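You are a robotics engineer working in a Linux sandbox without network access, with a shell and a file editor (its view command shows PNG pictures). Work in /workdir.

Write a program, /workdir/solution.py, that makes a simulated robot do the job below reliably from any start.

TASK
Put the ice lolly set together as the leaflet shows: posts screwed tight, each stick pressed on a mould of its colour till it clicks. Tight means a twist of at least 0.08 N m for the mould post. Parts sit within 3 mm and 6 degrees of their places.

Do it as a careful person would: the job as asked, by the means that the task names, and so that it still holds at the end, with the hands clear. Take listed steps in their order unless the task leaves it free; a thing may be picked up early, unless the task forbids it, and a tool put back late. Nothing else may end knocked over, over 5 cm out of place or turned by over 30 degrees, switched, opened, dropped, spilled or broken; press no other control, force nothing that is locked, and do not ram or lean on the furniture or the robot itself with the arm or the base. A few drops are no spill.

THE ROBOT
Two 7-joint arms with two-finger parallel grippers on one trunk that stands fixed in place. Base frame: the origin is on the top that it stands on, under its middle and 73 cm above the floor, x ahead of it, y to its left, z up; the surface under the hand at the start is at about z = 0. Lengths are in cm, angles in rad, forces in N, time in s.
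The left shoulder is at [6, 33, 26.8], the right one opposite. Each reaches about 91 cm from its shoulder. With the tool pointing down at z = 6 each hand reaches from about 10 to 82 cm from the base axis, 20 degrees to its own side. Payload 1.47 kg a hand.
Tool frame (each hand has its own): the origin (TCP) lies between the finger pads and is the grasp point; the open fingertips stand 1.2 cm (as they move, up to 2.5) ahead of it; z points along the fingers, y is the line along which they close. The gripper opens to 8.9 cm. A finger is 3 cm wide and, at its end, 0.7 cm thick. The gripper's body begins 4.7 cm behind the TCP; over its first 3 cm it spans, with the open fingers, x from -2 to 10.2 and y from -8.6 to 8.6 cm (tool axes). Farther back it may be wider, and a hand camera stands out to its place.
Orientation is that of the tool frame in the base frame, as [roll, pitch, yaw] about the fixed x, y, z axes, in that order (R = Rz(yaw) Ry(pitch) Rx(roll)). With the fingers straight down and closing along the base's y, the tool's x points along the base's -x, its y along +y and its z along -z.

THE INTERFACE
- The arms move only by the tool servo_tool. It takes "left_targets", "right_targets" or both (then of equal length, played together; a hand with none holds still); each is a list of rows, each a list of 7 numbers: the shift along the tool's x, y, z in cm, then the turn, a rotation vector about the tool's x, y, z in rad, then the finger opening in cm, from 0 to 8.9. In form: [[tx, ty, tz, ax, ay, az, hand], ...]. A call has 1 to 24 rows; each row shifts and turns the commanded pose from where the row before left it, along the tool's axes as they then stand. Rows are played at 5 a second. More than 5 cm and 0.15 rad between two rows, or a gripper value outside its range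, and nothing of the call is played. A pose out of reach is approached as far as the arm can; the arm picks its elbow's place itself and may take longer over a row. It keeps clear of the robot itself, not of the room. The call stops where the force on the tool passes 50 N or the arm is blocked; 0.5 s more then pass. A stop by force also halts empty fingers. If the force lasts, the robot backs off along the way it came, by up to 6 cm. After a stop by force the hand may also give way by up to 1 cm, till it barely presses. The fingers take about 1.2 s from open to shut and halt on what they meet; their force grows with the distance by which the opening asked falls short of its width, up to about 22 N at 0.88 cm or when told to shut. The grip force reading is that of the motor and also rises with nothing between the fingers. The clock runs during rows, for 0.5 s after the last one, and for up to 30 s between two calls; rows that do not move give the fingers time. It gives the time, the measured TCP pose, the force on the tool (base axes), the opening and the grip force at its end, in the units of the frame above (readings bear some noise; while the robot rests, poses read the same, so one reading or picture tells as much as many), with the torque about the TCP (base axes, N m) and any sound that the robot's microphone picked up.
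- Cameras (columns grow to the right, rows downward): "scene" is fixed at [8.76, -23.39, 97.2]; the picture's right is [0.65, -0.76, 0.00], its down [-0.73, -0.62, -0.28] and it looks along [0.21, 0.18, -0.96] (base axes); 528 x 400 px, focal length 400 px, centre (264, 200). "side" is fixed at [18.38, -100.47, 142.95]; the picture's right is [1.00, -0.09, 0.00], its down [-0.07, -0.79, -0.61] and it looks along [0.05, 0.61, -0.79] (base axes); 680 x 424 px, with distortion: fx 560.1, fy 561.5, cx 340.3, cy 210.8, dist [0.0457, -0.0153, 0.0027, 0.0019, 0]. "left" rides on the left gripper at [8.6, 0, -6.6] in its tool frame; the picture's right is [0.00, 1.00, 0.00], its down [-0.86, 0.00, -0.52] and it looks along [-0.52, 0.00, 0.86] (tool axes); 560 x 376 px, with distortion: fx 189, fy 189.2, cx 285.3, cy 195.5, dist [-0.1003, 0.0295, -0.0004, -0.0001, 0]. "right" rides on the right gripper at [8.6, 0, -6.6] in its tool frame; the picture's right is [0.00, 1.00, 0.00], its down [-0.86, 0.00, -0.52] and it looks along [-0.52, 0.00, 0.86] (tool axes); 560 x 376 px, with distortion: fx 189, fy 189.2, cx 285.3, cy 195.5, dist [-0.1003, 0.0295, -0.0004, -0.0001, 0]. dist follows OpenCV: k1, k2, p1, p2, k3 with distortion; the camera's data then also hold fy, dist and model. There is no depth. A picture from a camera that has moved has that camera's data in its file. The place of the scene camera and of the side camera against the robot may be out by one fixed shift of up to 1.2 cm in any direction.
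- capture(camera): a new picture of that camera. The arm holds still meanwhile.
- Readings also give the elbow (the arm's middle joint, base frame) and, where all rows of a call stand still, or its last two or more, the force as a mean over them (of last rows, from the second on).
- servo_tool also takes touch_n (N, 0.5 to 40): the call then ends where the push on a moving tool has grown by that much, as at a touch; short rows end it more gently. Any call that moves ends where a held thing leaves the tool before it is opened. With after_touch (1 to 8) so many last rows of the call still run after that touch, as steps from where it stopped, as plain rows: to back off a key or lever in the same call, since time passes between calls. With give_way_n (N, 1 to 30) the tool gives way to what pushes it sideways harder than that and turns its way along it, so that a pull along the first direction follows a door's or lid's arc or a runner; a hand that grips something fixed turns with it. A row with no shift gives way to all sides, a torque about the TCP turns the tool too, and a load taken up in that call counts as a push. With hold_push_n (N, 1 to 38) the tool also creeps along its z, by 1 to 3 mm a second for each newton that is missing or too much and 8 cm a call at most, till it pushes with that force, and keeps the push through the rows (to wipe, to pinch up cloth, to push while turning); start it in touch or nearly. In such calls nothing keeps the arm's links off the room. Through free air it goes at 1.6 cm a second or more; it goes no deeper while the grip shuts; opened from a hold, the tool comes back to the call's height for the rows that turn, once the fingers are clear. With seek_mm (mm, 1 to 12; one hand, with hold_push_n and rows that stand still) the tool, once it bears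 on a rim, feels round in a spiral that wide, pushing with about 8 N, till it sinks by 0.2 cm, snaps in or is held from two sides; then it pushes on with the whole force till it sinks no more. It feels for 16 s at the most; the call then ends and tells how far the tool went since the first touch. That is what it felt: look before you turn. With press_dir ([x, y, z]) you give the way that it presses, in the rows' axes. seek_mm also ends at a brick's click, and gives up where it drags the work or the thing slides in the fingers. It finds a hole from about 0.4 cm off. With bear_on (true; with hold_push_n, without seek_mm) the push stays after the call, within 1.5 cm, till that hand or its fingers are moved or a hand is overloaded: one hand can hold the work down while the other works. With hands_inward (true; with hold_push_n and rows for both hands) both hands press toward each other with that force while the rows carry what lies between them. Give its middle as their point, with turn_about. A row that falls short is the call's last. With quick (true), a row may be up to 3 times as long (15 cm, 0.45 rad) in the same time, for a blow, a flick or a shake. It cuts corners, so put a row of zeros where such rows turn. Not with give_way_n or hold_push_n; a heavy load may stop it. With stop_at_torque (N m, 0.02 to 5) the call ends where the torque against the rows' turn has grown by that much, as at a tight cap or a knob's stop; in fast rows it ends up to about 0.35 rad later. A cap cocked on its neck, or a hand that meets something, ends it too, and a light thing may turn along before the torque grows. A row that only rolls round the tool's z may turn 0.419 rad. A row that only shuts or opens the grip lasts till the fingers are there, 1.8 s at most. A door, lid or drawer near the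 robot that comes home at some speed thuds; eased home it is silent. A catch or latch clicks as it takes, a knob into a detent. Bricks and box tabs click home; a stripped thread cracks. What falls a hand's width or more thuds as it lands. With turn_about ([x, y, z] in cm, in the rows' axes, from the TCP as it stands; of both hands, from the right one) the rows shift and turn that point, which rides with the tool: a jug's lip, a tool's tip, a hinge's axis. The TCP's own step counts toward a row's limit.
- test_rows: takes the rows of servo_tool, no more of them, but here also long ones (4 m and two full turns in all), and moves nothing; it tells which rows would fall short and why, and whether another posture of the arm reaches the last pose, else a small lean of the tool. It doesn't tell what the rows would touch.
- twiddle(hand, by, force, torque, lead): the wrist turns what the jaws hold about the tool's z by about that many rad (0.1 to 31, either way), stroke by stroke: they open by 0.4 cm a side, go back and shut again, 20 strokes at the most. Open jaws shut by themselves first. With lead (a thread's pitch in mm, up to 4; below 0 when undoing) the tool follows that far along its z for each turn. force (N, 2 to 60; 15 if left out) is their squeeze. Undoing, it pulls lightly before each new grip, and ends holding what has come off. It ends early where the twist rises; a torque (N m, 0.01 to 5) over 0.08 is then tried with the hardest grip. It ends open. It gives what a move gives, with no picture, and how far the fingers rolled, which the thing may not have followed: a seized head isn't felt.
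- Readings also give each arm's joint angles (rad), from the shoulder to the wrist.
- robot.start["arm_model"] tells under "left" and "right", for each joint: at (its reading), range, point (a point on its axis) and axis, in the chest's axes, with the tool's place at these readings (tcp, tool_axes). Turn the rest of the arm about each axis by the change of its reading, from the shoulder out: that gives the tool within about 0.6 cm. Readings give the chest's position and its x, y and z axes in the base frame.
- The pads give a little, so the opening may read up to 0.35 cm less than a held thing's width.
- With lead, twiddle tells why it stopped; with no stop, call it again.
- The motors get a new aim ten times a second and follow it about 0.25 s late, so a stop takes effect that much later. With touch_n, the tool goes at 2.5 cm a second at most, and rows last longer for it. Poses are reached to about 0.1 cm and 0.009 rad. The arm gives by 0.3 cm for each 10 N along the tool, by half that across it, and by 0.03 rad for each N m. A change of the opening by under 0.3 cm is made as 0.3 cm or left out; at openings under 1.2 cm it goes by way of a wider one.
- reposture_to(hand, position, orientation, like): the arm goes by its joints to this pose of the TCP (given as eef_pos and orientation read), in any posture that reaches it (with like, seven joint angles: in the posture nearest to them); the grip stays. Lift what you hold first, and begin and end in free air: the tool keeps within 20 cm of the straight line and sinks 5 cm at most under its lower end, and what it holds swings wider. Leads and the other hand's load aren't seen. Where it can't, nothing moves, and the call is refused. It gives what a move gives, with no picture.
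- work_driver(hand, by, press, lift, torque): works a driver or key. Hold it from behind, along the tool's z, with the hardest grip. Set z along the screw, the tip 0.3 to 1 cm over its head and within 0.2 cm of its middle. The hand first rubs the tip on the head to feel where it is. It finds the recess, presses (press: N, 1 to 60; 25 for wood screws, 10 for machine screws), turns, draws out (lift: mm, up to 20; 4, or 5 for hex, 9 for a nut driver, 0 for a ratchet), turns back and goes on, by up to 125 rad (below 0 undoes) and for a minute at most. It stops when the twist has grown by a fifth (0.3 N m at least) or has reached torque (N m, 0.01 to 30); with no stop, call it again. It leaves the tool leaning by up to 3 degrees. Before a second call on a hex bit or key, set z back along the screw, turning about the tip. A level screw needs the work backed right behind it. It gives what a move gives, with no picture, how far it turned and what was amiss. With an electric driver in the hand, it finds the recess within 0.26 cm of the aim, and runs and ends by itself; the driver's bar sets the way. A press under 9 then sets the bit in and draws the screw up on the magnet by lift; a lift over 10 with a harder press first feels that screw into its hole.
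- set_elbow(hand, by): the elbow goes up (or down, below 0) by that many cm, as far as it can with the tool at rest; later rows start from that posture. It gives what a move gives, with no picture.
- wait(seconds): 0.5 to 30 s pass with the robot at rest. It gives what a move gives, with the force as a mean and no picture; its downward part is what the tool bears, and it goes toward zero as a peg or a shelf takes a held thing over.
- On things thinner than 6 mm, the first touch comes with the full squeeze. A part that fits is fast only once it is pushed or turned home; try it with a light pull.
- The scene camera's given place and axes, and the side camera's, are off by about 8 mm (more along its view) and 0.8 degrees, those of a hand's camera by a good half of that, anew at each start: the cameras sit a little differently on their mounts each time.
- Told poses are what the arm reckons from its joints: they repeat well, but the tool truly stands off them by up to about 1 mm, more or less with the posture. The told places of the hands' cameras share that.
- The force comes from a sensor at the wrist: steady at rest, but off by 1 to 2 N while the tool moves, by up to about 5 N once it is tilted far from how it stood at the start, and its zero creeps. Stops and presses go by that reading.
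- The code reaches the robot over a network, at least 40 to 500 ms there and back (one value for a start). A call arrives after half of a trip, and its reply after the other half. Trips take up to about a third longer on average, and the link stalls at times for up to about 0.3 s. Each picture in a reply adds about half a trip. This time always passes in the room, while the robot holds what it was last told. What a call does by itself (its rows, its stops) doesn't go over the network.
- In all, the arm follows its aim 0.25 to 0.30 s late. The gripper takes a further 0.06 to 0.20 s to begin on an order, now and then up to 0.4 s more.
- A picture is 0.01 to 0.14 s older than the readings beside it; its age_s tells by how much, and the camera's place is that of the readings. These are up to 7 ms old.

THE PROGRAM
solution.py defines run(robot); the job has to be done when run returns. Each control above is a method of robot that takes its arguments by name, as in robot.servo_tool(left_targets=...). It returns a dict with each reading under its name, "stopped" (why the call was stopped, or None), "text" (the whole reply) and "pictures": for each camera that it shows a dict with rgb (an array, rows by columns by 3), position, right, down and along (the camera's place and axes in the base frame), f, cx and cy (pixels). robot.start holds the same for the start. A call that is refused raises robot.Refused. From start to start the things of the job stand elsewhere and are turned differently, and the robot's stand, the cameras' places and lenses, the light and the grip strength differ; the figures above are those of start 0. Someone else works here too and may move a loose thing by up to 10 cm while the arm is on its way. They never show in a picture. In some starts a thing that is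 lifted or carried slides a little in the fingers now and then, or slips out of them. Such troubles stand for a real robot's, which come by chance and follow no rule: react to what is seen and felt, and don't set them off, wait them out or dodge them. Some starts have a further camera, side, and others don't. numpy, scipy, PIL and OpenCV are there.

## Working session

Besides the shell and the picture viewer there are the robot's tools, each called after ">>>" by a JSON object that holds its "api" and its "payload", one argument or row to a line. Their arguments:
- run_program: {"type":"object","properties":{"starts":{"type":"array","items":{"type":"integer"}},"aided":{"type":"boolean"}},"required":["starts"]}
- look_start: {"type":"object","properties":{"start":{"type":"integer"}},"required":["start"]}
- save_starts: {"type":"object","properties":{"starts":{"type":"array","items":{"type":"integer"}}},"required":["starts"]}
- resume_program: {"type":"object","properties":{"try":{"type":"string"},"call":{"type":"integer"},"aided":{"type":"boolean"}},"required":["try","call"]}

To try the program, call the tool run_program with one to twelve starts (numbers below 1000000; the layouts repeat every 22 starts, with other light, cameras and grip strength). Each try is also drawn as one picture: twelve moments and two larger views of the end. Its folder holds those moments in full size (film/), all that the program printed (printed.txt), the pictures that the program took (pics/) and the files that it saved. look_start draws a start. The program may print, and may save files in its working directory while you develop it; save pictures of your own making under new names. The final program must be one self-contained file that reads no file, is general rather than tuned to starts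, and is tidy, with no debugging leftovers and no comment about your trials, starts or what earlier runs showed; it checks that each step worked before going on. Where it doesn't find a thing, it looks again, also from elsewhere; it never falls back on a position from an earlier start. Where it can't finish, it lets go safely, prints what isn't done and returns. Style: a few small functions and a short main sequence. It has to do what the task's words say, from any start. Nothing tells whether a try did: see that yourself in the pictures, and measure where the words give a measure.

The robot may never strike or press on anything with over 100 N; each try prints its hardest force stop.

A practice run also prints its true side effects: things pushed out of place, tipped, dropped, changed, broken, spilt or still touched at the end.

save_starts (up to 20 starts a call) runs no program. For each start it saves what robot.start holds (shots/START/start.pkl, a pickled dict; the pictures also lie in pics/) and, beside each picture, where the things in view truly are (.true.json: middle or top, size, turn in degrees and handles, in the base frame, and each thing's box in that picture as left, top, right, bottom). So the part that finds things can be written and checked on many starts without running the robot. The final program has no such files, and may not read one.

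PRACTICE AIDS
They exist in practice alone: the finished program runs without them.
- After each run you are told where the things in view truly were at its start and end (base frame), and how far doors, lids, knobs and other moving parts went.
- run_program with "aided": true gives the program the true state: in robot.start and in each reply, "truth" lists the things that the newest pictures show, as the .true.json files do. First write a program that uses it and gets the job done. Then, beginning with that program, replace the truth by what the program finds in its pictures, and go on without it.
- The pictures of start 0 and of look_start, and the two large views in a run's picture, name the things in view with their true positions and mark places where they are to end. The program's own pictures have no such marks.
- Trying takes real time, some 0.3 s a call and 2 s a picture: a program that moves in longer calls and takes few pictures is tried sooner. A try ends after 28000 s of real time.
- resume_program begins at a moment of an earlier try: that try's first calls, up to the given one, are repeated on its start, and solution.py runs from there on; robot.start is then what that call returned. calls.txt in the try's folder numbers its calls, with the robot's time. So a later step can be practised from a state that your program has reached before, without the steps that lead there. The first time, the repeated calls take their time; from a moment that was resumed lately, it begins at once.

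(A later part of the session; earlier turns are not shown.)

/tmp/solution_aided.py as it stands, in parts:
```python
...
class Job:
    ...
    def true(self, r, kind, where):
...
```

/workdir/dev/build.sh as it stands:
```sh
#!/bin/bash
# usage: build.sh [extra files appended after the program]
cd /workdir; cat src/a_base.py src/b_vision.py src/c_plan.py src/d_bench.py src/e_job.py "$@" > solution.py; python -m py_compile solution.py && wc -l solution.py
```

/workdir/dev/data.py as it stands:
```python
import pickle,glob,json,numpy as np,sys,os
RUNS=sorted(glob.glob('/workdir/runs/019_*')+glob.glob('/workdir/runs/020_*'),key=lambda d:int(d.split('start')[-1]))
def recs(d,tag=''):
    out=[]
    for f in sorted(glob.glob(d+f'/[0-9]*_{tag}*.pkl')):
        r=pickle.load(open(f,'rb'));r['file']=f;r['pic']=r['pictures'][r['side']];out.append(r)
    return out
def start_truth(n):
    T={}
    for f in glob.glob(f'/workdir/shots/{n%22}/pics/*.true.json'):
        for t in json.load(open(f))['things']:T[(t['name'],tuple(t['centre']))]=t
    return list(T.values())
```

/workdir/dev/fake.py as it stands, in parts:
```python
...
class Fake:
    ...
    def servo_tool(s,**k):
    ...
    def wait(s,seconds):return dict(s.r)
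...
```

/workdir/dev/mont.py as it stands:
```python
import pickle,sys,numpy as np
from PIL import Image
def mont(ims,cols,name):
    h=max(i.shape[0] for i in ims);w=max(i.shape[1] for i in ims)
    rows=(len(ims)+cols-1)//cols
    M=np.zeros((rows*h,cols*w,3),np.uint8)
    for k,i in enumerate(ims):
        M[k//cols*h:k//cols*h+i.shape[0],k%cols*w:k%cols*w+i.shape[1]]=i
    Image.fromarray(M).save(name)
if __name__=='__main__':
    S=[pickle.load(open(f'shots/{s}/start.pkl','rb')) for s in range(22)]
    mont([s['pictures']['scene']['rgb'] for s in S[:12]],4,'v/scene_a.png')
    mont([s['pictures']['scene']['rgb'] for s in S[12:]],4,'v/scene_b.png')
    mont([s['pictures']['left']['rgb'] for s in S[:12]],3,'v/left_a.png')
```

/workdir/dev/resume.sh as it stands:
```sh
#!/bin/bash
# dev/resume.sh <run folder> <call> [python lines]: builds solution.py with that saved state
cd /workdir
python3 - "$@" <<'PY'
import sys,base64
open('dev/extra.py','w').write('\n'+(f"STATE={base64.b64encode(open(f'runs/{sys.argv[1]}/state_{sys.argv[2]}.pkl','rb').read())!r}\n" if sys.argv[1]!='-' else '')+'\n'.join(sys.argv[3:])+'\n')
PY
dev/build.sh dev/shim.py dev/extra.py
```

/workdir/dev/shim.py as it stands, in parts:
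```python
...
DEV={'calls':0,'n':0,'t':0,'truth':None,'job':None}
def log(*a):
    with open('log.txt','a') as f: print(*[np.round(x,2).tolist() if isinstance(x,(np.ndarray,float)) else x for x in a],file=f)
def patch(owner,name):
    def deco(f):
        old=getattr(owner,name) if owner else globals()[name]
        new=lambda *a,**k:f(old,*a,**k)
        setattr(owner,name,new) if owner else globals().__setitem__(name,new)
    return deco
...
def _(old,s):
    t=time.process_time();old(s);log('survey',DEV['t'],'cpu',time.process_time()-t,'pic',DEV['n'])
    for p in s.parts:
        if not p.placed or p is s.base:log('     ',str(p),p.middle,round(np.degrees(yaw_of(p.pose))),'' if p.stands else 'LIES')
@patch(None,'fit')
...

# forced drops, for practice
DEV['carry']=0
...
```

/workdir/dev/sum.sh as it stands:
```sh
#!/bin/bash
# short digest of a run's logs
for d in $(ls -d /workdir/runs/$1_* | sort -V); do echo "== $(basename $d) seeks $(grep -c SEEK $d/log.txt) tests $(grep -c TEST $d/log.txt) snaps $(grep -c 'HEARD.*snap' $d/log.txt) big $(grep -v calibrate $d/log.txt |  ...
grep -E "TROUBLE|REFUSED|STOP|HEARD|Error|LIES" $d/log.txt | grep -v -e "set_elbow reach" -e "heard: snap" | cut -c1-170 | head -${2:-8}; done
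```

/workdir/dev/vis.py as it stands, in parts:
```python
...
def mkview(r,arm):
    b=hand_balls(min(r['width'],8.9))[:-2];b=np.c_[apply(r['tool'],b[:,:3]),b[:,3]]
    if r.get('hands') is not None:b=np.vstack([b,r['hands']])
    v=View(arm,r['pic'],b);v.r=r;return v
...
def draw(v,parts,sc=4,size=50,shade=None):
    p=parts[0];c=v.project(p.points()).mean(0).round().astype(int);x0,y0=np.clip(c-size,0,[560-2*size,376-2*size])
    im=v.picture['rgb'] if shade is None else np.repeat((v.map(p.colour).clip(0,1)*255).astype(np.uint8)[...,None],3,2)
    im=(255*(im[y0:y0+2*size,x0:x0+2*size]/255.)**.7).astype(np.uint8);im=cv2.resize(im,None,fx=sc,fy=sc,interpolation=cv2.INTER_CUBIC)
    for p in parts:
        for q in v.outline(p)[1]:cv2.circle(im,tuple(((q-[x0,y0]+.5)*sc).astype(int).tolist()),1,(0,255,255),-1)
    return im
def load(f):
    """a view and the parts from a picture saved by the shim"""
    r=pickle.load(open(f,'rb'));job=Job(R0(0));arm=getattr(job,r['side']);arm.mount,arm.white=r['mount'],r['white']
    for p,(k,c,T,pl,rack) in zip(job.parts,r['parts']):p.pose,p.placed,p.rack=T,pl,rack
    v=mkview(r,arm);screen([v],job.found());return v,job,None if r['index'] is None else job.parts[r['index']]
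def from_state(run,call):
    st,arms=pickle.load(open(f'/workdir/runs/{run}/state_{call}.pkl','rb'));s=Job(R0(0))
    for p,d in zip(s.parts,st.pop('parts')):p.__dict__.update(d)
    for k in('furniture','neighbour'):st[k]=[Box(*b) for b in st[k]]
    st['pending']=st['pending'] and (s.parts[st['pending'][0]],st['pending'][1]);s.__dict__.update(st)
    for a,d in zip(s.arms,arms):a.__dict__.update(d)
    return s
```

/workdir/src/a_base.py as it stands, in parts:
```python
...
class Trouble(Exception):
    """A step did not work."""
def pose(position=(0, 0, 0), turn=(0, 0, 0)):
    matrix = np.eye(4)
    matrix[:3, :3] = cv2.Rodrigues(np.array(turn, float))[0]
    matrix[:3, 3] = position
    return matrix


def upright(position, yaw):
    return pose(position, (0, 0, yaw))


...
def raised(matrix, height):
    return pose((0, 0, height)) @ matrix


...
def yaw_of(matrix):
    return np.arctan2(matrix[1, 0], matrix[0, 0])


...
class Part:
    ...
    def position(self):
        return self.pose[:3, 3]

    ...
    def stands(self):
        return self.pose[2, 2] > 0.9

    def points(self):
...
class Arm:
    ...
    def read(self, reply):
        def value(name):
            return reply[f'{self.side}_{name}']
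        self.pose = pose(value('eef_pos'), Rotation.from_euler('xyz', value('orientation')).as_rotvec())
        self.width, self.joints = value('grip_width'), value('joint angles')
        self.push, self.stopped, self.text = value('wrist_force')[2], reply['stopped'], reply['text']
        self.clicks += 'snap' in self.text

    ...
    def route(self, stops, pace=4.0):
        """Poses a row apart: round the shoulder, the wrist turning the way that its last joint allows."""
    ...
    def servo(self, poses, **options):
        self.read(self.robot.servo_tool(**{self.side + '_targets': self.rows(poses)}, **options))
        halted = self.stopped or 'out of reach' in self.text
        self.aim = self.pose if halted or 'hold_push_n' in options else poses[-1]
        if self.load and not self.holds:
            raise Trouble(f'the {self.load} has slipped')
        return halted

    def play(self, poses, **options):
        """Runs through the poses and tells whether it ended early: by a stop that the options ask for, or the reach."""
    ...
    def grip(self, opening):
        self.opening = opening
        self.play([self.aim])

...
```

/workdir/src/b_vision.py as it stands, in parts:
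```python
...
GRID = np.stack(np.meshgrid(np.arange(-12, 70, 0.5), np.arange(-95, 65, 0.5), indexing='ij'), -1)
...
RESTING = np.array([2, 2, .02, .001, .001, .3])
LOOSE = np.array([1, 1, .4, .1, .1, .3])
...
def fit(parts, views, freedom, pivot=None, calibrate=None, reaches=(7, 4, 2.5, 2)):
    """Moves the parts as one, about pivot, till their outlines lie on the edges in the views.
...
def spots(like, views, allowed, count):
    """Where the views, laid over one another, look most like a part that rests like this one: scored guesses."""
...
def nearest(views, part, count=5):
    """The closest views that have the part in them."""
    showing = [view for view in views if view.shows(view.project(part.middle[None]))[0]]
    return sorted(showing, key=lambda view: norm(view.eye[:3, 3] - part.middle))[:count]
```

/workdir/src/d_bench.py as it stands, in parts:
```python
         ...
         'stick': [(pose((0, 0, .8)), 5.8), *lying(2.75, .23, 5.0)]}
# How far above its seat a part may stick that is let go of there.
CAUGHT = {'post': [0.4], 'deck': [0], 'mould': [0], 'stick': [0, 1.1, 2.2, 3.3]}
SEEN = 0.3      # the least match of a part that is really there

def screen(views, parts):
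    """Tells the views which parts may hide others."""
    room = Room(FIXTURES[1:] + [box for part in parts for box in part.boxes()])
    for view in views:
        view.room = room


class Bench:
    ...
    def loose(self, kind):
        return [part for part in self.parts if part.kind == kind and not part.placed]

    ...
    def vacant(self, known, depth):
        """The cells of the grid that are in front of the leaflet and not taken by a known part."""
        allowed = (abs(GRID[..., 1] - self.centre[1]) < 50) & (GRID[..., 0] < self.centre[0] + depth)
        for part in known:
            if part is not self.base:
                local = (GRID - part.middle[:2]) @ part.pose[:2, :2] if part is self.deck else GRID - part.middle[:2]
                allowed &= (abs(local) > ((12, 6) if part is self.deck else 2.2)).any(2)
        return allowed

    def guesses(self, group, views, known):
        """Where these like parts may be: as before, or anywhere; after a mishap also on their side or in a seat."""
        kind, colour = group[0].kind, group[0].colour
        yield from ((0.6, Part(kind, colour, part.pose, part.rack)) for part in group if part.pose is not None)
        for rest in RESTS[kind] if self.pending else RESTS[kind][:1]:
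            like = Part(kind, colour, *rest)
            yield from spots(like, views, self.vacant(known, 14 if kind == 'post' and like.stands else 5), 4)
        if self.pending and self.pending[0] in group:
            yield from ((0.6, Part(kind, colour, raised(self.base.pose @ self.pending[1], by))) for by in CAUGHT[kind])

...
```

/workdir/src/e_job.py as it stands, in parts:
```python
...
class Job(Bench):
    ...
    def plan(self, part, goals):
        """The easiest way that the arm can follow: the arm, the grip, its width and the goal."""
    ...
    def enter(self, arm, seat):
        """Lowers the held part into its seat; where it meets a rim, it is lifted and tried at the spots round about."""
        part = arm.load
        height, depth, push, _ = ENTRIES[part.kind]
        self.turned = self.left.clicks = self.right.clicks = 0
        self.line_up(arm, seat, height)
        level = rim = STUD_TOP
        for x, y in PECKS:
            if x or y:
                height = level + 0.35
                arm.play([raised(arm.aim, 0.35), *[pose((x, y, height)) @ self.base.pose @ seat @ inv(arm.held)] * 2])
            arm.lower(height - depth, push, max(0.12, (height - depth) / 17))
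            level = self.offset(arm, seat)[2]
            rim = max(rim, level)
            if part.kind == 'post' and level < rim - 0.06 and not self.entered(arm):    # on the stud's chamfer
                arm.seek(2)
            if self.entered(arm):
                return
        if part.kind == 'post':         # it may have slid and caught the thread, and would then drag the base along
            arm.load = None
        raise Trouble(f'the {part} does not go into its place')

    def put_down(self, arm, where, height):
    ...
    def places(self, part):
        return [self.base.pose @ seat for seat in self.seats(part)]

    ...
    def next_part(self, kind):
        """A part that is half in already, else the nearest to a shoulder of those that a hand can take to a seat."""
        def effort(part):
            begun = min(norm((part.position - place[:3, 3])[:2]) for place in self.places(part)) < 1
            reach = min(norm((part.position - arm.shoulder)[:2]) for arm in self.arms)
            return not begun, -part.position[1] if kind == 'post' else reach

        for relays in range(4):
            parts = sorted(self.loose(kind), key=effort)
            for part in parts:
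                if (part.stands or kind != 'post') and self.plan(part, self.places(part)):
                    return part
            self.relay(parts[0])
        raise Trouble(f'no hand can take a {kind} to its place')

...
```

```bash
cd /workdir; cat > dev/s1.py <<'E'
exec(open('/workdir/dev/vis.py').read())
import glob
def survey_views(run,first,job):
    vs=[]
    for k in range(first,first+12):
        r=pickle.load(open(f'/workdir/runs/{run}/{k:03d}_survey.pkl','rb'));arm=getattr(job,r['side']);arm.mount,arm.white=r['mount'],r['white'];vs.append(mkview(r,arm))
    return vs
if __name__=='__main__':
    job=from_state('043_start56',58);views=survey_views('043_start56',2,job)
    print([ (t['centre'],t['yaw'],t['tilt']) for v in views[-3:] for t in v.r['truth'] if t['name']=='mould post'])
    known=[p for p in job.parts if p.kind!='post'];screen(views,known);group=job.loose('post');group[1].pose=None
    G=[]
    for score,g in job.guesses(group,views,known):
        q=fit([g],nearest(views,g),RESTING if g.stands else LOOSE,reaches=(5,3,2));G.append(g)
        print(g.stands,g.middle,round(np.degrees(np.arctan2(g.pose[1,2],g.pose[0,2]))),round(g.pose[2,2],2),'score %.2f q %.2f'%(score,q))
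    ims=[draw(v,[g],3,45) for g in (Part('post','grey',pose((18.9,-23.8,-1.7))),Part('post','grey',pose((52.78,-23.5,0)))) for v in nearest(views,g)[:4]]
    cv2.imwrite('/workdir/v/a.png',np.vstack([np.hstack(ims[:4]),np.hstack(ims[4:])])[...,::-1])
E
python dev/s1.py
```

```text
[([21.4, -21.2, 4.7], 24.0, 28), ([41.7, -46.2, 3.7], 59.0, 0), ([21.4, -21.2, 4.7], 24.0, 28), ([41.7, -46.2, 3.7], 59.0, 0), ([21.4, -21.2, 4.7], 24.0, 28), ([41.7, -46.2, 3.7], 59.0, 0)]
True [ 41.64 -46.31   3.7 ] 11 1.0 score 0.60 q 0.96
True [ 41.64 -46.31   3.7 ] 15 1.0 score 0.86 q 0.95
True [ 52.78 -23.5    3.7 ] -133 1.0 score 0.67 q 0.59
True [ 52.81 -26.42   3.7 ] -170 1.0 score 0.62 q 0.39
True [ 53.61 -38.28   3.7 ] -97 1.0 score 0.61 q 0.49
False [ 15.12 -78.92   0.47] -85 -0.01 score 0.47 q 0.47
False [  9.73 -29.65   0.79] -47 -0.01 score 0.35 q 0.69
False [ 26.43 -62.99   0.42] -89 -0.06 score 0.34 q 0.51
False [ 10.52 -35.91   0.82] 59 0.07 score 0.34 q 0.60
False [ 15.13 -79.5    0.42] 94 0.0 score 0.49 q 0.41
False [ 10.44 -36.2    0.88] -123 -0.02 score 0.37 q 0.62
False [  9.55 -29.35   0.92] 136 -0.02 score 0.37 q 0.74
False [ 1.97 -1.02  0.91] 91 0.01 score 0.33 q 0.34
True [ 22.4  -21.48   4.9 ] -143 1.0 score 0.60 q 0.56
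```

View /workdir/v/a.png

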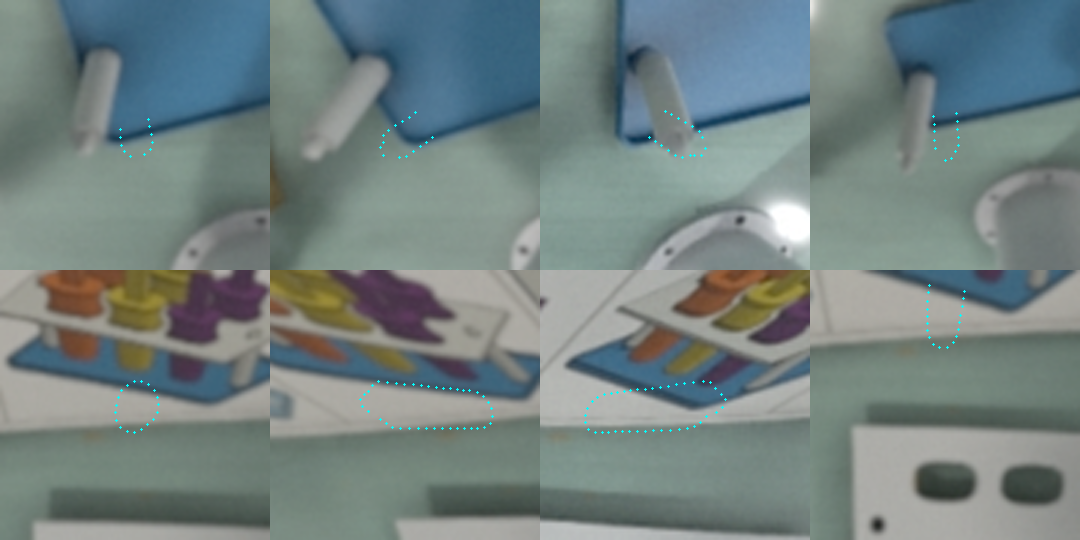

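```bash
cd /workdir; cat dev/data.py; python - <<'E'
import json,glob,numpy as np
for n in range(22):
    T={}
    for f in glob.glob(f'shots/{n}/pics/*.true.json'):
        j=json.load(open(f));j=j if isinstance(j,list) else j.get('things',j)
        for t in j:T[(t['name'],tuple(t['centre']))]=t
    d=[t for t in T.values() if t['name']=='mould deck'][0]
    print(n,d['centre'][:2],[(np.array(t['centre'])-d['centre'])[:2].round(1).tolist() for t in T.values() if t['name']=='mould post'],sorted({t['name'] for t in T.values()}-{'mould deck','mould post','mould base','lolly mould','lolly stick'}))
E
```

```text
import pickle,glob,json,numpy as np,sys,os
RUNS=sorted(glob.glob('/workdir/runs/019_*')+glob.glob('/workdir/runs/020_*'),key=lambda d:int(d.split('start')[-1]))
def recs(d,tag=''):
    out=[]
    for f in sorted(glob.glob(d+f'/[0-9]*_{tag}*.pkl')):
        r=pickle.load(open(f,'rb'));r['file']=f;r['pic']=r['pictures'][r['side']];out.append(r)
    return out
def start_truth(n):
    T={}
    for f in glob.glob(f'/workdir/shots/{n%22}/pics/*.true.json'):
        for t in json.load(open(f))['things']:T[(t['name'],tuple(t['centre']))]=t
    return list(T.values())
0 [42.8, -1.5] [[-1.5, 21.3], [-6.6, -16.0]] []
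1 [43.0, -1.0] [[-8.3, 26.7], [0.7, -18.3]] []
2 [39.0, -1.4] [[3.2, 16.5], [8.3, -17.6]] []
3 [42.4, -12.9] [[-3.8, 17.8], [0.1, -21.5]] []
4 [43.0, -1.0] [[0.7, 22.1], [-2.2, -21.8]] []
5 [41.3, -19.6] [[4.1, 15.5], [-2.5, -26.2]] []
6 [44.3, -22.8] [[4.6, 19.3], [2.0, -16.5]] []
7 [41.6, -23.4] [[-2.5, 14.9], [-2.8, -19.0]] []
8 [43.3, -31.0] [[-2.4, 24.2], [4.1, -15.9]] []
9 [42.7, -9.1] [[1.8, 17.5], [-1.4, -14.4]] []
10 [37.3, -36.0] [[2.2, 20.3], [-1.7, -20.0]] []
11 [41.3, -2.5] [[6.1, 15.9], [0.8, -17.5]] []
12 [41.5, -29.2] [[2.4, 15.2], [0.1, -17.0]] []
13 [40.8, -22.3] [[4.0, 21.1], [5.6, -18.8]] []
14 [43.0, -1.0] [[4.1, 17.9], [-7.5, -14.6]] []
15 [42.6, -10.6] [[-5.8, 25.9], [4.8, -14.5]] []
16 [38.3, -9.5] [[8.1, 18.2], [4.9, -23.0]] []
17 [43.8, 0.1] [[-4.3, 20.0], [-0.9, -20.8]] []
18 [41.0, -12.7] [[0.5, 15.4], [6.4, -15.2]] []
19 [40.7, -1.0] [[4.0, 22.1], [-2.4, -15.4]] []
20 [43.4, -1.5] [[-2.6, 15.3], [4.9, -17.1]] []
21 [42.4, -9.9] [[0.9, 20.6], [5.1, -19.1]] []
```

View /workdir/start0/pics/000_side.png

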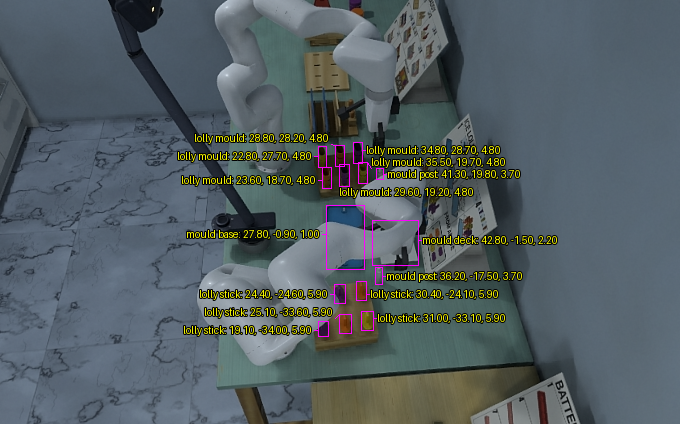

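```bash
cd /workdir; python - <<'E'
p='src/d_bench.py';s=open(p).read()
s=s.replace('''# How far above its seat a part may stick that is let go of there.
CAUGHT = {'post': [0.4], 'deck': [0], 'mould': [0], 'stick': [0, 1.1, 2.2, 3.3]}
''','''# How a part that is let go of at its seat may stick there, seen from the seat.
CAUGHT = {'post': [pose((0, 0, .4)), *(upright((0, 0, .6), yaw) @ pose(turn=(.4, 0, 0)) for yaw in range(6))],
          'deck': [pose()], 'mould': [pose()], 'stick': [pose((0, 0, height)) for height in (0, 1.1, 2.2, 3.3)]}
''')
s=s.replace('''        allowed = (abs(GRID[..., 1] - self.centre[1]) < 50) & (GRID[..., 0] < self.centre[0] + depth)
''','''        allowed = (abs(GRID[..., 1] - self.centre[1]) < 50) & (GRID[..., 0] < self.centre[0] + depth)
        allowed &= norm(abs(GRID - [6, 0]) - [0, 33], axis=2) > 8.5         # the feet of the arms
''')
s=s.replace('''            like = Part(kind, colour, *rest)
            yield from spots(like, views, self.vacant(known, 14 if kind == 'post' and like.stands else 5), 4)
''','''            like = Part(kind, colour, *rest)
            yield from spots(like, views, self.vacant(known, 5 if like.stands and kind != 'post' else 10), 4)
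''')
s=s.replace("raised(self.base.pose @ self.pending[1], by))) for by in CAUGHT[kind])","self.base.pose @ self.pending[1] @ rest)) for rest in CAUGHT[kind])")
open(p,'w').write(s)
p='src/a_base.py';s=open(p).read()
s=s.replace("return self.pose[2, 2] > 0.9\n","return self.pose[2, 2] > 0.99\n")
open(p,'w').write(s)
E
python dev/s1.py; cat dev/w10.py | head -30; ls dev/w*.py; grep -l "find_all" dev/*.py
```

```text
[([21.4, -21.2, 4.7], 24.0, 28), ([41.7, -46.2, 3.7], 59.0, 0), ([21.4, -21.2, 4.7], 24.0, 28), ([41.7, -46.2, 3.7], 59.0, 0), ([21.4, -21.2, 4.7], 24.0, 28), ([41.7, -46.2, 3.7], 59.0, 0)]
True [ 41.64 -46.31   3.7 ] 11 1.0 score 0.60 q 0.96
True [ 41.64 -46.31   3.7 ] 15 1.0 score 0.86 q 0.95
True [-11.51 -43.48   3.7 ] 148 1.0 score 0.48 q 0.23
True [-10.68 -31.     3.7 ] 134 1.0 score 0.47 q 0.23
True [-11.35  -4.71   3.7 ] -167 1.0 score 0.47 q 0.11
False [ 15.12 -78.92   0.47] -85 -0.01 score 0.47 q 0.47
False [ 26.43 -62.99   0.42] -89 -0.06 score 0.34 q 0.51
False [ 40.93 -48.47   0.65] 68 0.11 score 0.33 q 0.32
False [ 2.15 -1.11  0.91] -87 -0.01 score 0.31 q 0.30
False [ 15.13 -79.5    0.42] 94 0.0 score 0.49 q 0.41
False [ 1.97 -1.02  0.91] 91 0.01 score 0.33 q 0.34
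False [ 26.46 -62.77   0.4 ] 89 0.01 score 0.32 q 0.49
False [ 40.79 -48.96   1.06] -108 -0.05 score 0.32 q 0.36
True [ 22.39 -21.48   4.9 ] -141 1.0 score 0.60 q 0.56
False [ 23.79 -22.38   5.23] -30 0.92 score 0.60 q 0.32
False [ 23.87 -21.57   5.26] 10 0.93 score 0.60 q 0.42
False [ 23.12 -20.44   5.01] 69 0.9 score 0.60 q 0.35
False [ 21.29 -21.27   4.78] 160 0.9 score 0.60 q 0.94
False [ 21.28 -21.27   4.78] 161 0.9 score 0.60 q 0.94
False [ 22.18 -22.56   5.15] -120 0.95 score 0.60 q 0.46
from vis import *
for d in sorted(glob.glob('runs/027_*')):
    f=sorted(glob.glob(d+'/*_approach.pkl'))[0];v,job,part=load(f);job.centre=job.deck.position
    deck=job.deck;job.furniture=[Box(pose(deck.position*[1,1,0]+[7.5,0,0],(0,.66,0))@pose((5,0,17)),(5,24,17))]+[Box(deck.pose@pose((x,0,-1)),(1,5,1)) for x in(-7.8,7.8)]
    for k in('mould','stick'):job.note_rack(job.loose(k))
    arm=job.right;t=time.time();g=job.clear_of_shoulder(arm);R=lambda T:norm((apply(T,[(9.9,0,0),(-9.9,0,0)])-arm.shoulder)[:,:2],axis=1).min()
    print(d[-2:],(g-job.base.pose)[:2,3],np.degrees(wrap(yaw_of(g)-yaw_of(job.base.pose))).round(),R(job.base.pose).round(1),R(g).round(1),round(time.time()-t,1),end=' ')
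    room=job.room(arm,job.base)
    holds=[tool_pose((x,-2.5,.5),-np.pi/2,(lean,0,0))@pose((-1.5,0,-tip_reach(8.9))) for x in(0,3,-3) for lean in(.1,.2,.3)]
    print(np.array([sum(strain(arm,at@h,8.9,room) for at in(job.base.pose,g)) for h in holds]),(job.base.pose@holds[2])[:3,2],(job.base.pose@holds[2])[:3,0])
    if d[-2:] in('42','39'):
        for kind in('mould','stick'):
          p=min(job.loose(kind),key=lambda p:min(norm(p.position-a.shoulder) for a in job.arms));arm=min(job.arms,key=lambda a:norm(p.position-a.shoulder))
          for alone in(0,1):
            for rr in(8,7,6):
                boxes=FIXTURES+job.furniture+[b for q in job.found() if q is not p and not(alone and q.kind==kind) for b in q.boxes()]+[Box(pose(arm.shoulder*[1,1,.5]),(0,0,16),rr)];room=Room(boxes)
                o=sorted((round(float(c+strain(arm,T,w+1.4,room)),1),w,round(float(np.degrees(np.arccos(-T[2,2])))),round(float(arm.polar(T)[3]),1)) for T,w,c in grasps(p))
                print('  ',kind,alone,rr,[x for x in o if x[0]<99][:4])
dev/w1.py
dev/w10.py
dev/w11.py
dev/w2.py
dev/w3.py
dev/w4.py
dev/w5.py
dev/w6.py
dev/w7.py
dev/w8.py
dev/w9.py
dev/watch.py
dev/droplab.py
dev/w1.py
```

```bash
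cd /workdir; python - <<'E'
p='src/e_job.py';s=open(p).read()
s=s.replace('''        """A part that is half in already, else the nearest to a shoulder of those that a hand can take to a seat."""
''','''        """Of the parts that a hand can take to a seat: one half in, a fallen one, or the nearest to a shoulder."""
''')
s=s.replace('''            return not begun, -part.position[1] if kind == 'post' else reach

        for relays in range(4):
            parts = sorted(self.loose(kind), key=effort)
            for part in parts:
                if (part.stands or kind != 'post') and self.plan(part, self.places(part)):
                    return part
''','''            return not begun, part.stands, -part.position[1] if kind == 'post' else reach

        for _ in range(4):
            parts = sorted(self.loose(kind), key=effort)
            for part in parts if kind != 'post' or parts[0].stands else []:     # a post is screwed on from above
                if (kind != 'post' or part.stands) and self.plan(part, self.places(part)):
                    return part
''')
s=s.replace('''        arm.load = None
        arm.play([arm.pose])
        arm.grip(min''','''        arm.load = None
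        arm.servo([arm.pose])
        arm.grip(min''')
open(p,'w').write(s)
E
dev/build.sh dev/shim.py
```

```text
1303 solution.py
```

>>> {"api": "run_program", "payload": {
  "starts": [51,46,54,57],
  "aided": true
}}

```text
start 51: the program ran to its end; ended at 750 s after 520 calls; force stops 0; side effects: none; picture: runs/046_start51/film.png
truly, at the start (base frame, cm): mould base middle [22.7, -20.9, 1.0], turned -85.0 degrees; mould deck middle [41.6, -23.4, 2.2], turned -90.0 degrees; lolly mould middle [11.3, -3.1, 4.8], turned -84.0 degrees; lolly mould middle [16.3, 6.5, 4.8], turned -84.0 degrees; lolly mould middle [10.4, 5.8, 4.8], turned -84.0 degrees; lolly mould middle [23.3, -1.8, 4.8], turned -84.0 degrees; lolly mould middle [22.3, 7.1, 4.8], turned -84.0 degrees; lolly mould middle [17.3, -2.5, 4.8], turned -84.0 degrees; mould post middle [39.1, -8.5, 3.7], turned 111.0 degrees; mould post middle [38.8, -42.4, 3.7], turned 95.0 degrees; lolly stick middle [30.1, -39.8, 5.9], turned -90.0 degrees; lolly stick middle [24.0, -48.8, 5.9], turned -90.0 degrees; lolly stick middle [30.0, -48.8, 5.9], turned -90.0 degrees; lolly stick middle [18.1, -39.8, 5.9], turned -90.0 degrees; lolly stick middle [18.0, -48.8, 5.9], turned -90.0 degrees; lolly stick middle [24.1, -39.8, 5.9], turned -90.0 degrees
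truly, at the end (base frame, cm): mould base middle [24.2, -19.8, 1.0], turned -74.0 degrees; mould deck middle [24.2, -19.8, 7.2], turned -75.0 degrees; lolly mould middle [25.3, -13.7, 5.6], turned -75.0 degrees; lolly mould middle [20.3, -15.2, 5.6], turned -74.0 degrees; lolly mould middle [21.6, -20.6, 5.6], turned -74.0 degrees; lolly mould middle [26.7, -19.1, 5.6], turned -74.0 degrees; lolly mould middle [23.3, -26.0, 5.6], turned -75.0 degrees; lolly mould middle [28.3, -24.7, 5.6], turned -75.0 degrees; mould post middle [26.9, -29.3, 4.5], turned -60.0 degrees; mould post middle [21.6, -10.2, 4.5], turned 166.0 degrees; lolly stick middle [20.3, -15.1, 9.3], turned -75.0 degrees; lolly stick middle [25.3, -13.8, 9.3], turned -74.0 degrees; lolly stick middle [21.7, -20.7, 9.3], turned -74.0 degrees; lolly stick middle [26.8, -19.2, 9.3], turned -75.0 degrees; lolly stick middle [23.3, -25.9, 9.3], turned -76.0 degrees; lolly stick middle [28.3, -24.7, 9.3], turned -74.0 degrees

start 46: the program ran to its end; ended at 773 s after 427 calls; force stops 0; side effects: none; picture: runs/046_start46/film.png
truly, at the start (base frame, cm): mould base middle [22.7, -0.8, 1.0], turned -87.0 degrees; mould deck middle [39.0, -1.4, 2.2], turned -102.0 degrees; lolly mould middle [24.0, 23.2, 4.8], turned -97.0 degrees; lolly mould middle [31.0, 31.4, 4.8], turned -97.0 degrees; lolly mould middle [25.0, 32.2, 4.8], turned -97.0 degrees; lolly mould middle [35.9, 21.8, 4.8], turned -97.0 degrees; lolly mould middle [37.0, 30.7, 4.8], turned -97.0 degrees; lolly mould middle [29.9, 22.5, 4.8], turned -97.0 degrees; mould post middle [42.2, 15.1, 3.7], turned 124.0 degrees; mould post middle [47.3, -19.0, 3.7], turned 70.0 degrees; lolly stick middle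 [34.5, -22.0, 5.9], turned -103.0 degrees; lolly stick middle [26.6, -29.3, 5.9], turned -103.0 degrees; lolly stick middle [32.4, -30.7, 5.9], turned -103.0 degrees; lolly stick middle [22.9, -19.2, 5.9], turned -103.0 degrees; lolly stick middle [20.8, -27.9, 5.9], turned -103.0 degrees; lolly stick middle [28.7, -20.6, 5.9], turned -103.0 degrees
truly, at the end (base frame, cm): mould base middle [23.5, -1.4, 1.0], turned -83.0 degrees; mould deck middle [23.5, -1.5, 7.2], turned -83.0 degrees; lolly mould middle [25.3, 4.4, 5.6], turned -83.0 degrees; lolly mould middle [20.2, 3.7, 5.6], turned -83.0 degrees; lolly mould middle [26.1, -1.2, 5.6], turned -82.0 degrees; lolly mould middle [20.8, -1.9, 5.6], turned -83.0 degrees; lolly mould middle [21.5, -7.3, 5.6], turned -81.0 degrees; lolly mould middle [26.8, -6.7, 5.6], turned -83.0 degrees; mould post middle [22.3, 8.4, 4.5], turned 126.0 degrees; mould post middle [24.7, -11.2, 4.5], turned 109.0 degrees; lolly stick middle [20.2, 3.8, 9.3], turned -83.0 degrees; lolly stick middle [25.3, 4.5, 9.3], turned -82.0 degrees; lolly stick middle [20.8, -1.9, 9.3], turned -82.0 degrees; lolly stick middle [26.0, -1.1, 9.3], turned -83.0 degrees; lolly stick middle [26.8, -6.6, 9.3], turned -82.0 degrees; lolly stick middle [21.6, -7.4, 9.3], turned -83.0 degrees

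start 54: the program ran to its end; ended at 700 s after 433 calls; force stops 0; side effects: none; picture: runs/046_start54/film.png
truly, at the start (base frame, cm): mould base middle [22.5, -35.3, 1.0], turned -94.0 degrees; mould deck middle [37.3, -36.0, 2.2], turned -87.0 degrees; lolly mould middle [15.7, -16.1, 4.8], turned -87.0 degrees; lolly mould middle [21.3, -6.9, 4.8], turned -87.0 degrees; lolly mould middle [15.3, -7.1, 4.8], turned -87.0 degrees; lolly mould middle [27.7, -15.6, 4.8], turned -87.0 degrees; lolly mould middle [27.3, -6.6, 4.8], turned -87.0 degrees; lolly mould middle [21.7, -15.9, 4.8], turned -87.0 degrees; mould post middle [39.5, -15.7, 3.7], turned 108.0 degrees; mould post middle [35.6, -56.0, 3.7], turned 92.0 degrees; lolly stick middle [17.1, -55.3, 5.9], turned -98.0 degrees; lolly stick middle [9.9, -63.4, 5.9], turned -98.0 degrees; lolly stick middle [15.9, -64.2, 5.9], turned -98.0 degrees; lolly stick middle [5.2, -53.7, 5.9], turned -98.0 degrees; lolly stick middle [4.0, -62.6, 5.9], turned -98.0 degrees; lolly stick middle [11.1, -54.5, 5.9], turned -98.0 degrees
truly, at the end (base frame, cm): mould base middle [25.2, -35.0, 1.0], turned -90.0 degrees; mould deck middle [25.2, -35.1, 7.2], turned -90.0 degrees; lolly mould middle [27.8, -29.4, 5.6], turned -90.0 degrees; lolly mould middle [22.6, -29.4, 5.6], turned -93.0 degrees; lolly mould middle [27.8, -35.0, 5.6], turned -90.0 degrees; lolly mould middle [22.6, -35.1, 5.6], turned -91.0 degrees; lolly mould middle [22.6, -40.7, 5.6], turned -92.0 degrees; lolly mould middle [27.8, -40.7, 5.6], turned -90.0 degrees; mould post middle [25.2, -25.1, 4.5], turned 105.0 degrees; mould post middle [25.2, -44.9, 4.5], turned 89.0 degrees; lolly stick middle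 [27.8, -29.4, 9.3], turned -90.0 degrees; lolly stick middle [22.6, -29.4, 9.3], turned -90.0 degrees; lolly stick middle [27.8, -34.9, 9.3], turned -90.0 degrees; lolly stick middle [22.6, -35.0, 9.3], turned -91.0 degrees; lolly stick middle [27.8, -40.6, 9.3], turned -90.0 degrees; lolly stick middle [22.7, -40.7, 9.3], turned -90.0 degrees

start 57: the program ran to its end; ended at 737 s after 442 calls; force stops 0; side effects: none; picture: runs/046_start57/film.png
truly, at the start (base frame, cm): mould base middle [22.7, -23.2, 1.0], turned -100.0 degrees; mould deck middle [40.8, -22.3, 2.2], turned -88.0 degrees; lolly mould middle [14.9, 0.9, 4.8], turned -70.0 degrees; lolly mould middle [17.5, 11.4, 4.8], turned -70.0 degrees; lolly mould middle [11.9, 9.4, 4.8], turned -70.0 degrees; lolly mould middle [26.2, 5.0, 4.8], turned -70.0 degrees; lolly mould middle [23.1, 13.5, 4.8], turned -70.0 degrees; lolly mould middle [20.6, 3.0, 4.8], turned -70.0 degrees; mould post middle [44.8, -1.2, 3.7], turned 82.0 degrees; mould post middle [46.4, -41.1, 3.7], turned 79.0 degrees; lolly stick middle [29.7, -41.9, 5.9], turned -86.0 degrees; lolly stick middle [24.4, -51.3, 5.9], turned -86.0 degrees; lolly stick middle [30.4, -50.9, 5.9], turned -86.0 degrees; lolly stick middle [17.8, -42.7, 5.9], turned -86.0 degrees; lolly stick middle [18.4, -51.7, 5.9], turned -86.0 degrees; lolly stick middle [23.7, -42.3, 5.9], turned -86.0 degrees
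truly, at the end (base frame, cm): mould base middle [26.0, -22.7, 1.0], turned -80.0 degrees; mould deck middle [25.9, -22.8, 7.2], turned -80.0 degrees; lolly mould middle [22.4, -17.7, 5.6], turned -80.0 degrees; lolly mould middle [27.5, -16.8, 5.6], turned -81.0 degrees; lolly mould middle [23.3, -23.3, 5.6], turned -80.0 degrees; lolly mould middle [28.5, -22.4, 5.6], turned -81.0 degrees; lolly mould middle [24.4, -28.8, 5.6], turned -84.0 degrees; lolly mould middle [29.4, -27.8, 5.6], turned -80.0 degrees; mould post middle [24.3, -13.0, 4.5], turned 81.0 degrees; mould post middle [27.6, -32.5, 4.5], turned 117.0 degrees; lolly stick middle [27.5, -16.9, 9.3], turned -80.0 degrees; lolly stick middle [22.4, -17.6, 9.3], turned -80.0 degrees; lolly stick middle [23.3, -23.4, 9.3], turned -80.0 degrees; lolly stick middle [28.5, -22.5, 9.3], turned -80.0 degrees; lolly stick middle [24.4, -28.8, 9.3], turned -80.0 degrees; lolly stick middle [29.4, -27.9, 9.3], turned -81.0 degrees
```

```bash
cd /workdir; dev/sum.sh 046 12; for d in runs/046*; do echo $d; grep -E "lower|SEEK|RELAY|NOPLAN|^t .* deck" $d/log.txt | awk '/deck/{d=1} !d || /RELAY|NOPLAN/ || /lower (0|1|2\.[^1]|[3-6])/' | cut -c1-90; done
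```

```text
== 046_start46 seeks 0 tests 1 snaps 6 big 7 screwed 18.87,19.13 END 772.7 cpu 13.1 []
== 046_start51 seeks 1 tests 0 snaps 6 big 1 screwed 18.95,18.86 END 750.2 cpu 25.48 []
   STOP 104.4 servo_tool stopped in row 9 (right hand): the held thing left the tool; the commanded pose is now the measured one
   TROUBLE 104.4 the grey post has slipped ['travel', 'move', 'play', 'servo']
      grey post [25.6, -27.9, 1.49] -78 LIES
== 046_start54 seeks 1 tests 0 snaps 6 big 0 screwed 18.78,18.91 END 700.2 cpu 13.04 []
== 046_start57 seeks 1 tests 0 snaps 6 big 1 screwed 18.78,18.86 END 737.0 cpu 12.99 []
runs/046_start46
   lower 2.2 True [0.02, -0.14, 0.42] 0.8 
   lower 2.2 True [0.02, -0.06, 1.01] -0.5 
   lower 1.56 True [0.01, -0.26, 1.01] -0.1 
   lower 1.56 True [0.14, -0.14, 0.38] 0.3 
   lower 2.4 True [0.06, -0.05, 0.04] 0.5 
   lower 5.4 True [0.04, 0.03, -0.07] 0.7 
   lower 5.18 True [-0.01, 0.07, -0.07] 1.6 
   lower 5.2 True [0.03, -0.09, -0.06] 1.7 
   lower 5.21 True [-0.03, 0.03, -0.06] 1.3 
   lower 5.2 True [-0.03, -0.01, -0.06] 1.6 
   lower 5.24 True [0.05, 0.02, -0.09] 1.5 
runs/046_start51
  RELAY grey post [25.6, -27.9, 1.49] [[37.73, 2.5], [33.73, -3.5], [41.73, -3.5], [41.73,
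  NOPLAN grey post [29.23, -27.16, 1.51] 32
   lower 2.5 True [0.02, 0.16, -0.05] 0.4 
  RELAY grey post [33.73, -3.5, 0.95] [[37.73, 2.5], [33.73, -3.5], [41.73, -3.5], [41.73,
   lower 2.5 True [0.04, -0.04, 0.14] 0.4 
   lower 2.2 True [0.01, -0.04, 0.38] 0.5 
   lower 2.2 True [-0.03, -0.13, 0.88] 0.3 
   SEEK 328.9 [0.1, -0.25, 0.37]  it sank and bears again, or is held fro 
   lower 2.4 True [0.01, -0.02, 0.07] 1.5 
   lower 5.17 True [0.02, -0.09, -0.05] 0.7 
   lower 5.12 True [-0.07, 0.0, -0.09] 1.8 
   lower 5.14 True [-0.02, -0.05, -0.12] 1.2 
   lower 5.1 True [0.0, -0.07, -0.09] 1.2 
   lower 5.1 True [-0.04, -0.09, -0.07] 1.3 
   lower 5.15 True [0.03, -0.05, -0.09] 0.5 
runs/046_start54
   lower 2.2 True [0.01, -0.03, 0.42] 0.5 
   lower 2.2 True [0.07, 0.0, 0.89] -0.1 
   SEEK 217.2 [0.02, -0.17, 0.38]  it sank and bears again, or is held fro 
   lower 2.4 True [-0.02, -0.04, -0.07] 0.9 
   lower 5.2 True [-0.06, -0.11, -0.1] 0.8 
   lower 5.11 True [-0.05, -0.02, -0.1] 1.2 
   lower 5.21 True [0.04, -0.09, -0.07] 0.5 
   lower 5.18 True [-0.08, -0.0, -0.04] 1.0 
   lower 5.16 True [0.04, -0.1, -0.07] 1.7 
   lower 5.22 True [-0.03, -0.02, -0.04] 1.4 
runs/046_start57
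   lower 2.2 True [0.03, 0.06, 0.36] 0.8 
   lower 2.2 True [0.01, -0.04, 0.89] 0.3 
   SEEK 217.8 [0.11, -0.39, 0.36]  it sank and bears again, or is held fro 
   lower 2.4 True [-0.05, 0.01, 0.01] 0.6 
   lower 5.28 True [0.05, -0.02, -0.02] 1.6 
   lower 5.11 True [-0.04, -0.05, -0.07] 1.3 
   lower 5.17 True [-0.06, -0.08, -0.11] 1.5 
   lower 5.22 True [0.0, -0.0, -0.09] 2.3 
   lower 5.25 True [0.06, 0.03, -0.09] 3.0 
   lower 5.25 True [0.03, -0.07, -0.06] 1.5 
```

```bash
cd /workdir; ls runs | tail -8; for d in runs/046*; do stat -c '%y %n' $d/000_*.pkl $d/log.txt | cut -c12-19,36-; done; mkdir -p old/src_046 && cp src/* old/src_046/ 2>/dev/null; ls runs/046_start51 | head -5; ls runs/046_start51/film
```

```text
042_start56
043_start56
044_start56
045_start56
046_start46
046_start51
046_start54
046_start57
18:55:55 runs/046_start46/000_survey.pkl
19:42:04 runs/046_start46/log.txt
18:55:51 runs/046_start51/000_survey.pkl
19:26:10 runs/046_start51/log.txt
18:55:51 runs/046_start54/000_survey.pkl
19:39:43 runs/046_start54/log.txt
18:55:51 runs/046_start57/000_survey.pkl
19:26:02 runs/046_start57/log.txt
000_survey.pkl
001_survey.pkl
002_survey.pkl
003_survey.pkl
004_calibrate.pkl
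00_0s.png
01_35s.png
02_59s.png
03_100s.png
04_127s.png
05_187s.png
06_233s.png
07_323s.png
08_402s.png
09_558s.png
10_654s.png
11_750s.png
```

View /workdir/runs/046_start51/film.png

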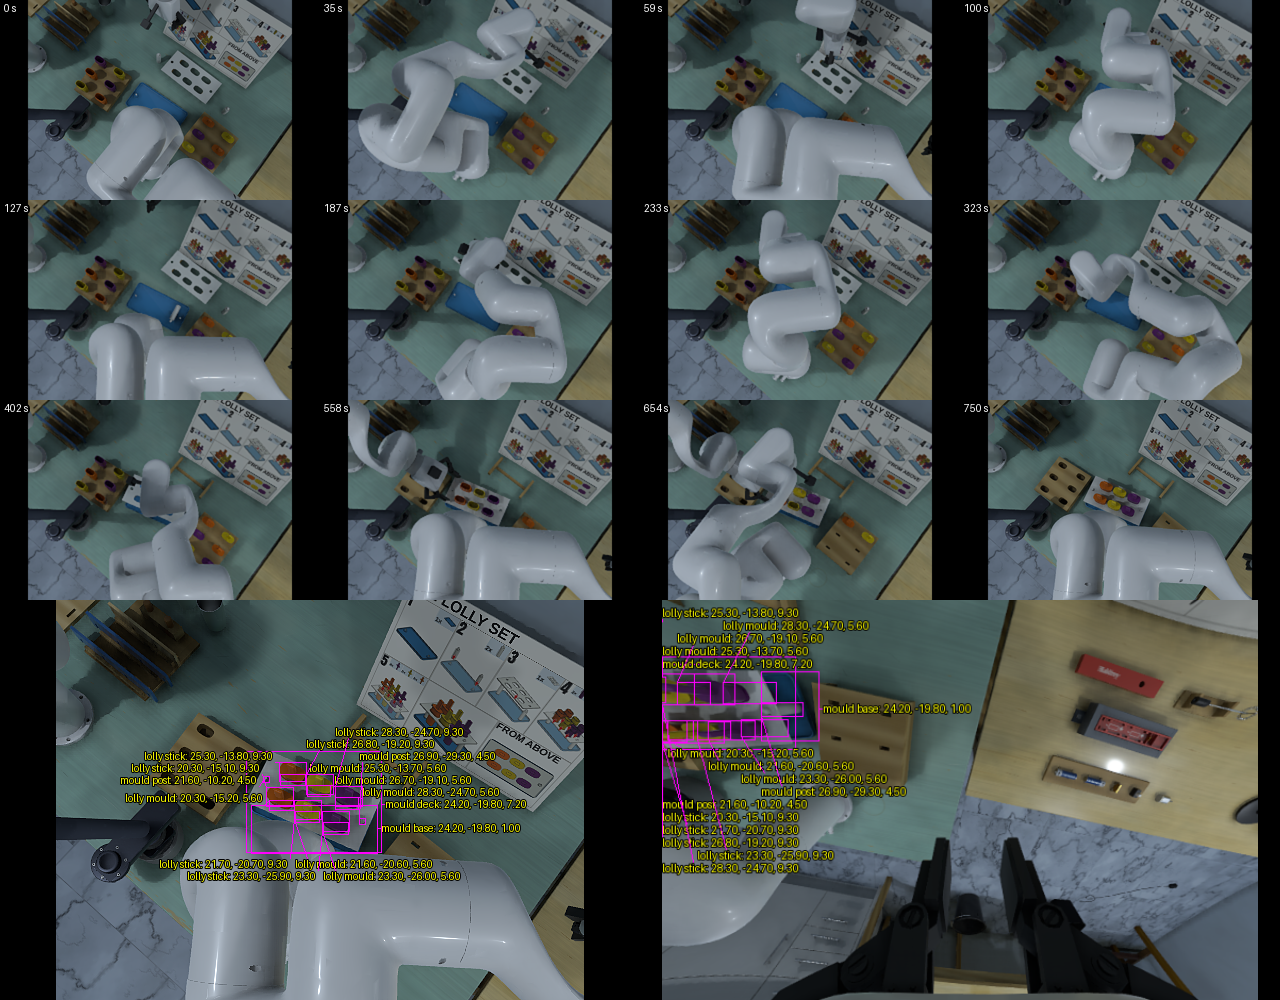

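```bash
cd /workdir; python - <<'E'
p='dev/shim.py';s=open(p).read()
i=s.index('# forced drops')
s=s[:i]+'''# forced drops, for practice: DROPS = {kind: how many}
@patch(Bench,'travel')
def _(old,s,arm,goal):
    left=globals().get('DROPS',{})
    if arm.load and 'line_up' in [f.name for f in traceback.extract_stack()] and norm((goal-arm.aim)[:2,3])>6 and left.get(arm.load.kind) and id(arm.load) not in DEV.setdefault('dropped',[]):
        left[arm.load.kind]-=1;DEV['dropped'].append(id(arm.load))
        share=np.random.default_rng(int(abs(arm.pose[0,3])*1000)+globals().get('SEED',0)).uniform(.1,1)
        def move(*stops):
            del arm.move
            way=arm.route(stops);n=max(2,int(share*len(way)));arm.play(way[:n-1])
            rows=arm.rows((way[n-1:]+way[-1:]*3)[:3])
            for r in rows:r[6]=arm.width+2.5
            arm.read(s.robot.servo_tool(**{arm.side+'_targets':rows}));arm.aim=arm.pose;log('   DROP',str(arm.load),float(share),arm.pose[:3,3])
            s.robot.wait(seconds=1.5);arm.grip(0);raise Trouble('not dropped')
        arm.move=move
    old(s,arm,goal)
'''
s=s.replace("""        if not p.placed or p is s.base:log('     ',str(p),p.middle,round(np.degrees(yaw_of(p.pose))),'' if p.stands else 'LIES')""",
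"""        if (not p.placed or p is s.base) and (not s.pending or p.kind==s.pending[0].kind):log('     ',str(p),p.middle,round(np.degrees(yaw_of(p.pose))),'' if p.stands else 'LIES')""")
open(p,'w').write(s)
E
dev/resume.sh - - "DROPS={'post':2}" "ONLY=2"
```

```text
1306 solution.py
```

>>> {"api": "run_program", "payload": {
  "starts": [66],
  "aided": true
}}

```text
start 66: the program ran to its end; ended at 609 s after 288 calls; force stops 0; side effects: none; picture: runs/047_start66/film.png
truly, at the start (base frame, cm): mould base middle [27.8, -0.9, 1.0], turned -95.0 degrees; mould deck middle [42.8, -1.5, 2.2], turned -88.0 degrees; lolly mould middle [23.6, 18.7, 4.8], turned -85.0 degrees; lolly mould middle [28.8, 28.2, 4.8], turned -85.0 degrees; lolly mould middle [22.8, 27.7, 4.8], turned -85.0 degrees; lolly mould middle [35.5, 19.7, 4.8], turned -85.0 degrees; lolly mould middle [34.8, 28.7, 4.8], turned -85.0 degrees; lolly mould middle [29.6, 19.2, 4.8], turned -85.0 degrees; mould post middle [41.3, 19.8, 3.7], turned 81.0 degrees; mould post middle [36.2, -17.5, 3.7], turned 120.0 degrees; lolly stick middle [30.4, -24.1, 5.9], turned -86.0 degrees; lolly stick middle [25.1, -33.6, 5.9], turned -86.0 degrees; lolly stick middle [31.0, -33.1, 5.9], turned -86.0 degrees; lolly stick middle [18.4, -25.0, 5.9], turned -86.0 degrees; lolly stick middle [19.1, -34.0, 5.9], turned -86.0 degrees; lolly stick middle [24.4, -24.6, 5.9], turned -86.0 degrees
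truly, at the end (base frame, cm): mould base middle [30.6, -1.2, 1.0], turned -101.0 degrees; mould deck middle [43.1, -1.6, 2.2], turned -89.0 degrees; lolly mould middle [23.6, 18.7, 4.8], turned -85.0 degrees; lolly mould middle [28.8, 28.2, 4.8], turned -85.0 degrees; lolly mould middle [22.8, 27.7, 4.8], turned -85.0 degrees; lolly mould middle [35.5, 19.7, 4.8], turned -85.0 degrees; lolly mould middle [34.8, 28.7, 4.8], turned -85.0 degrees; lolly mould middle [29.6, 19.2, 4.8], turned -85.0 degrees; mould post middle [32.5, 8.5, 4.5], turned 44.0 degrees; mould post middle [28.6, -10.9, 4.5], turned 150.0 degrees; lolly stick middle [30.4, -24.1, 5.9], turned -86.0 degrees; lolly stick middle [25.1, -33.6, 5.9], turned -86.0 degrees; lolly stick middle [31.0, -33.1, 5.9], turned -86.0 degrees; lolly stick middle [18.4, -25.0, 5.9], turned -86.0 degrees; lolly stick middle [19.1, -34.0, 5.9], turned -86.0 degrees; lolly stick middle [24.4, -24.6, 5.9], turned -86.0 degrees
```

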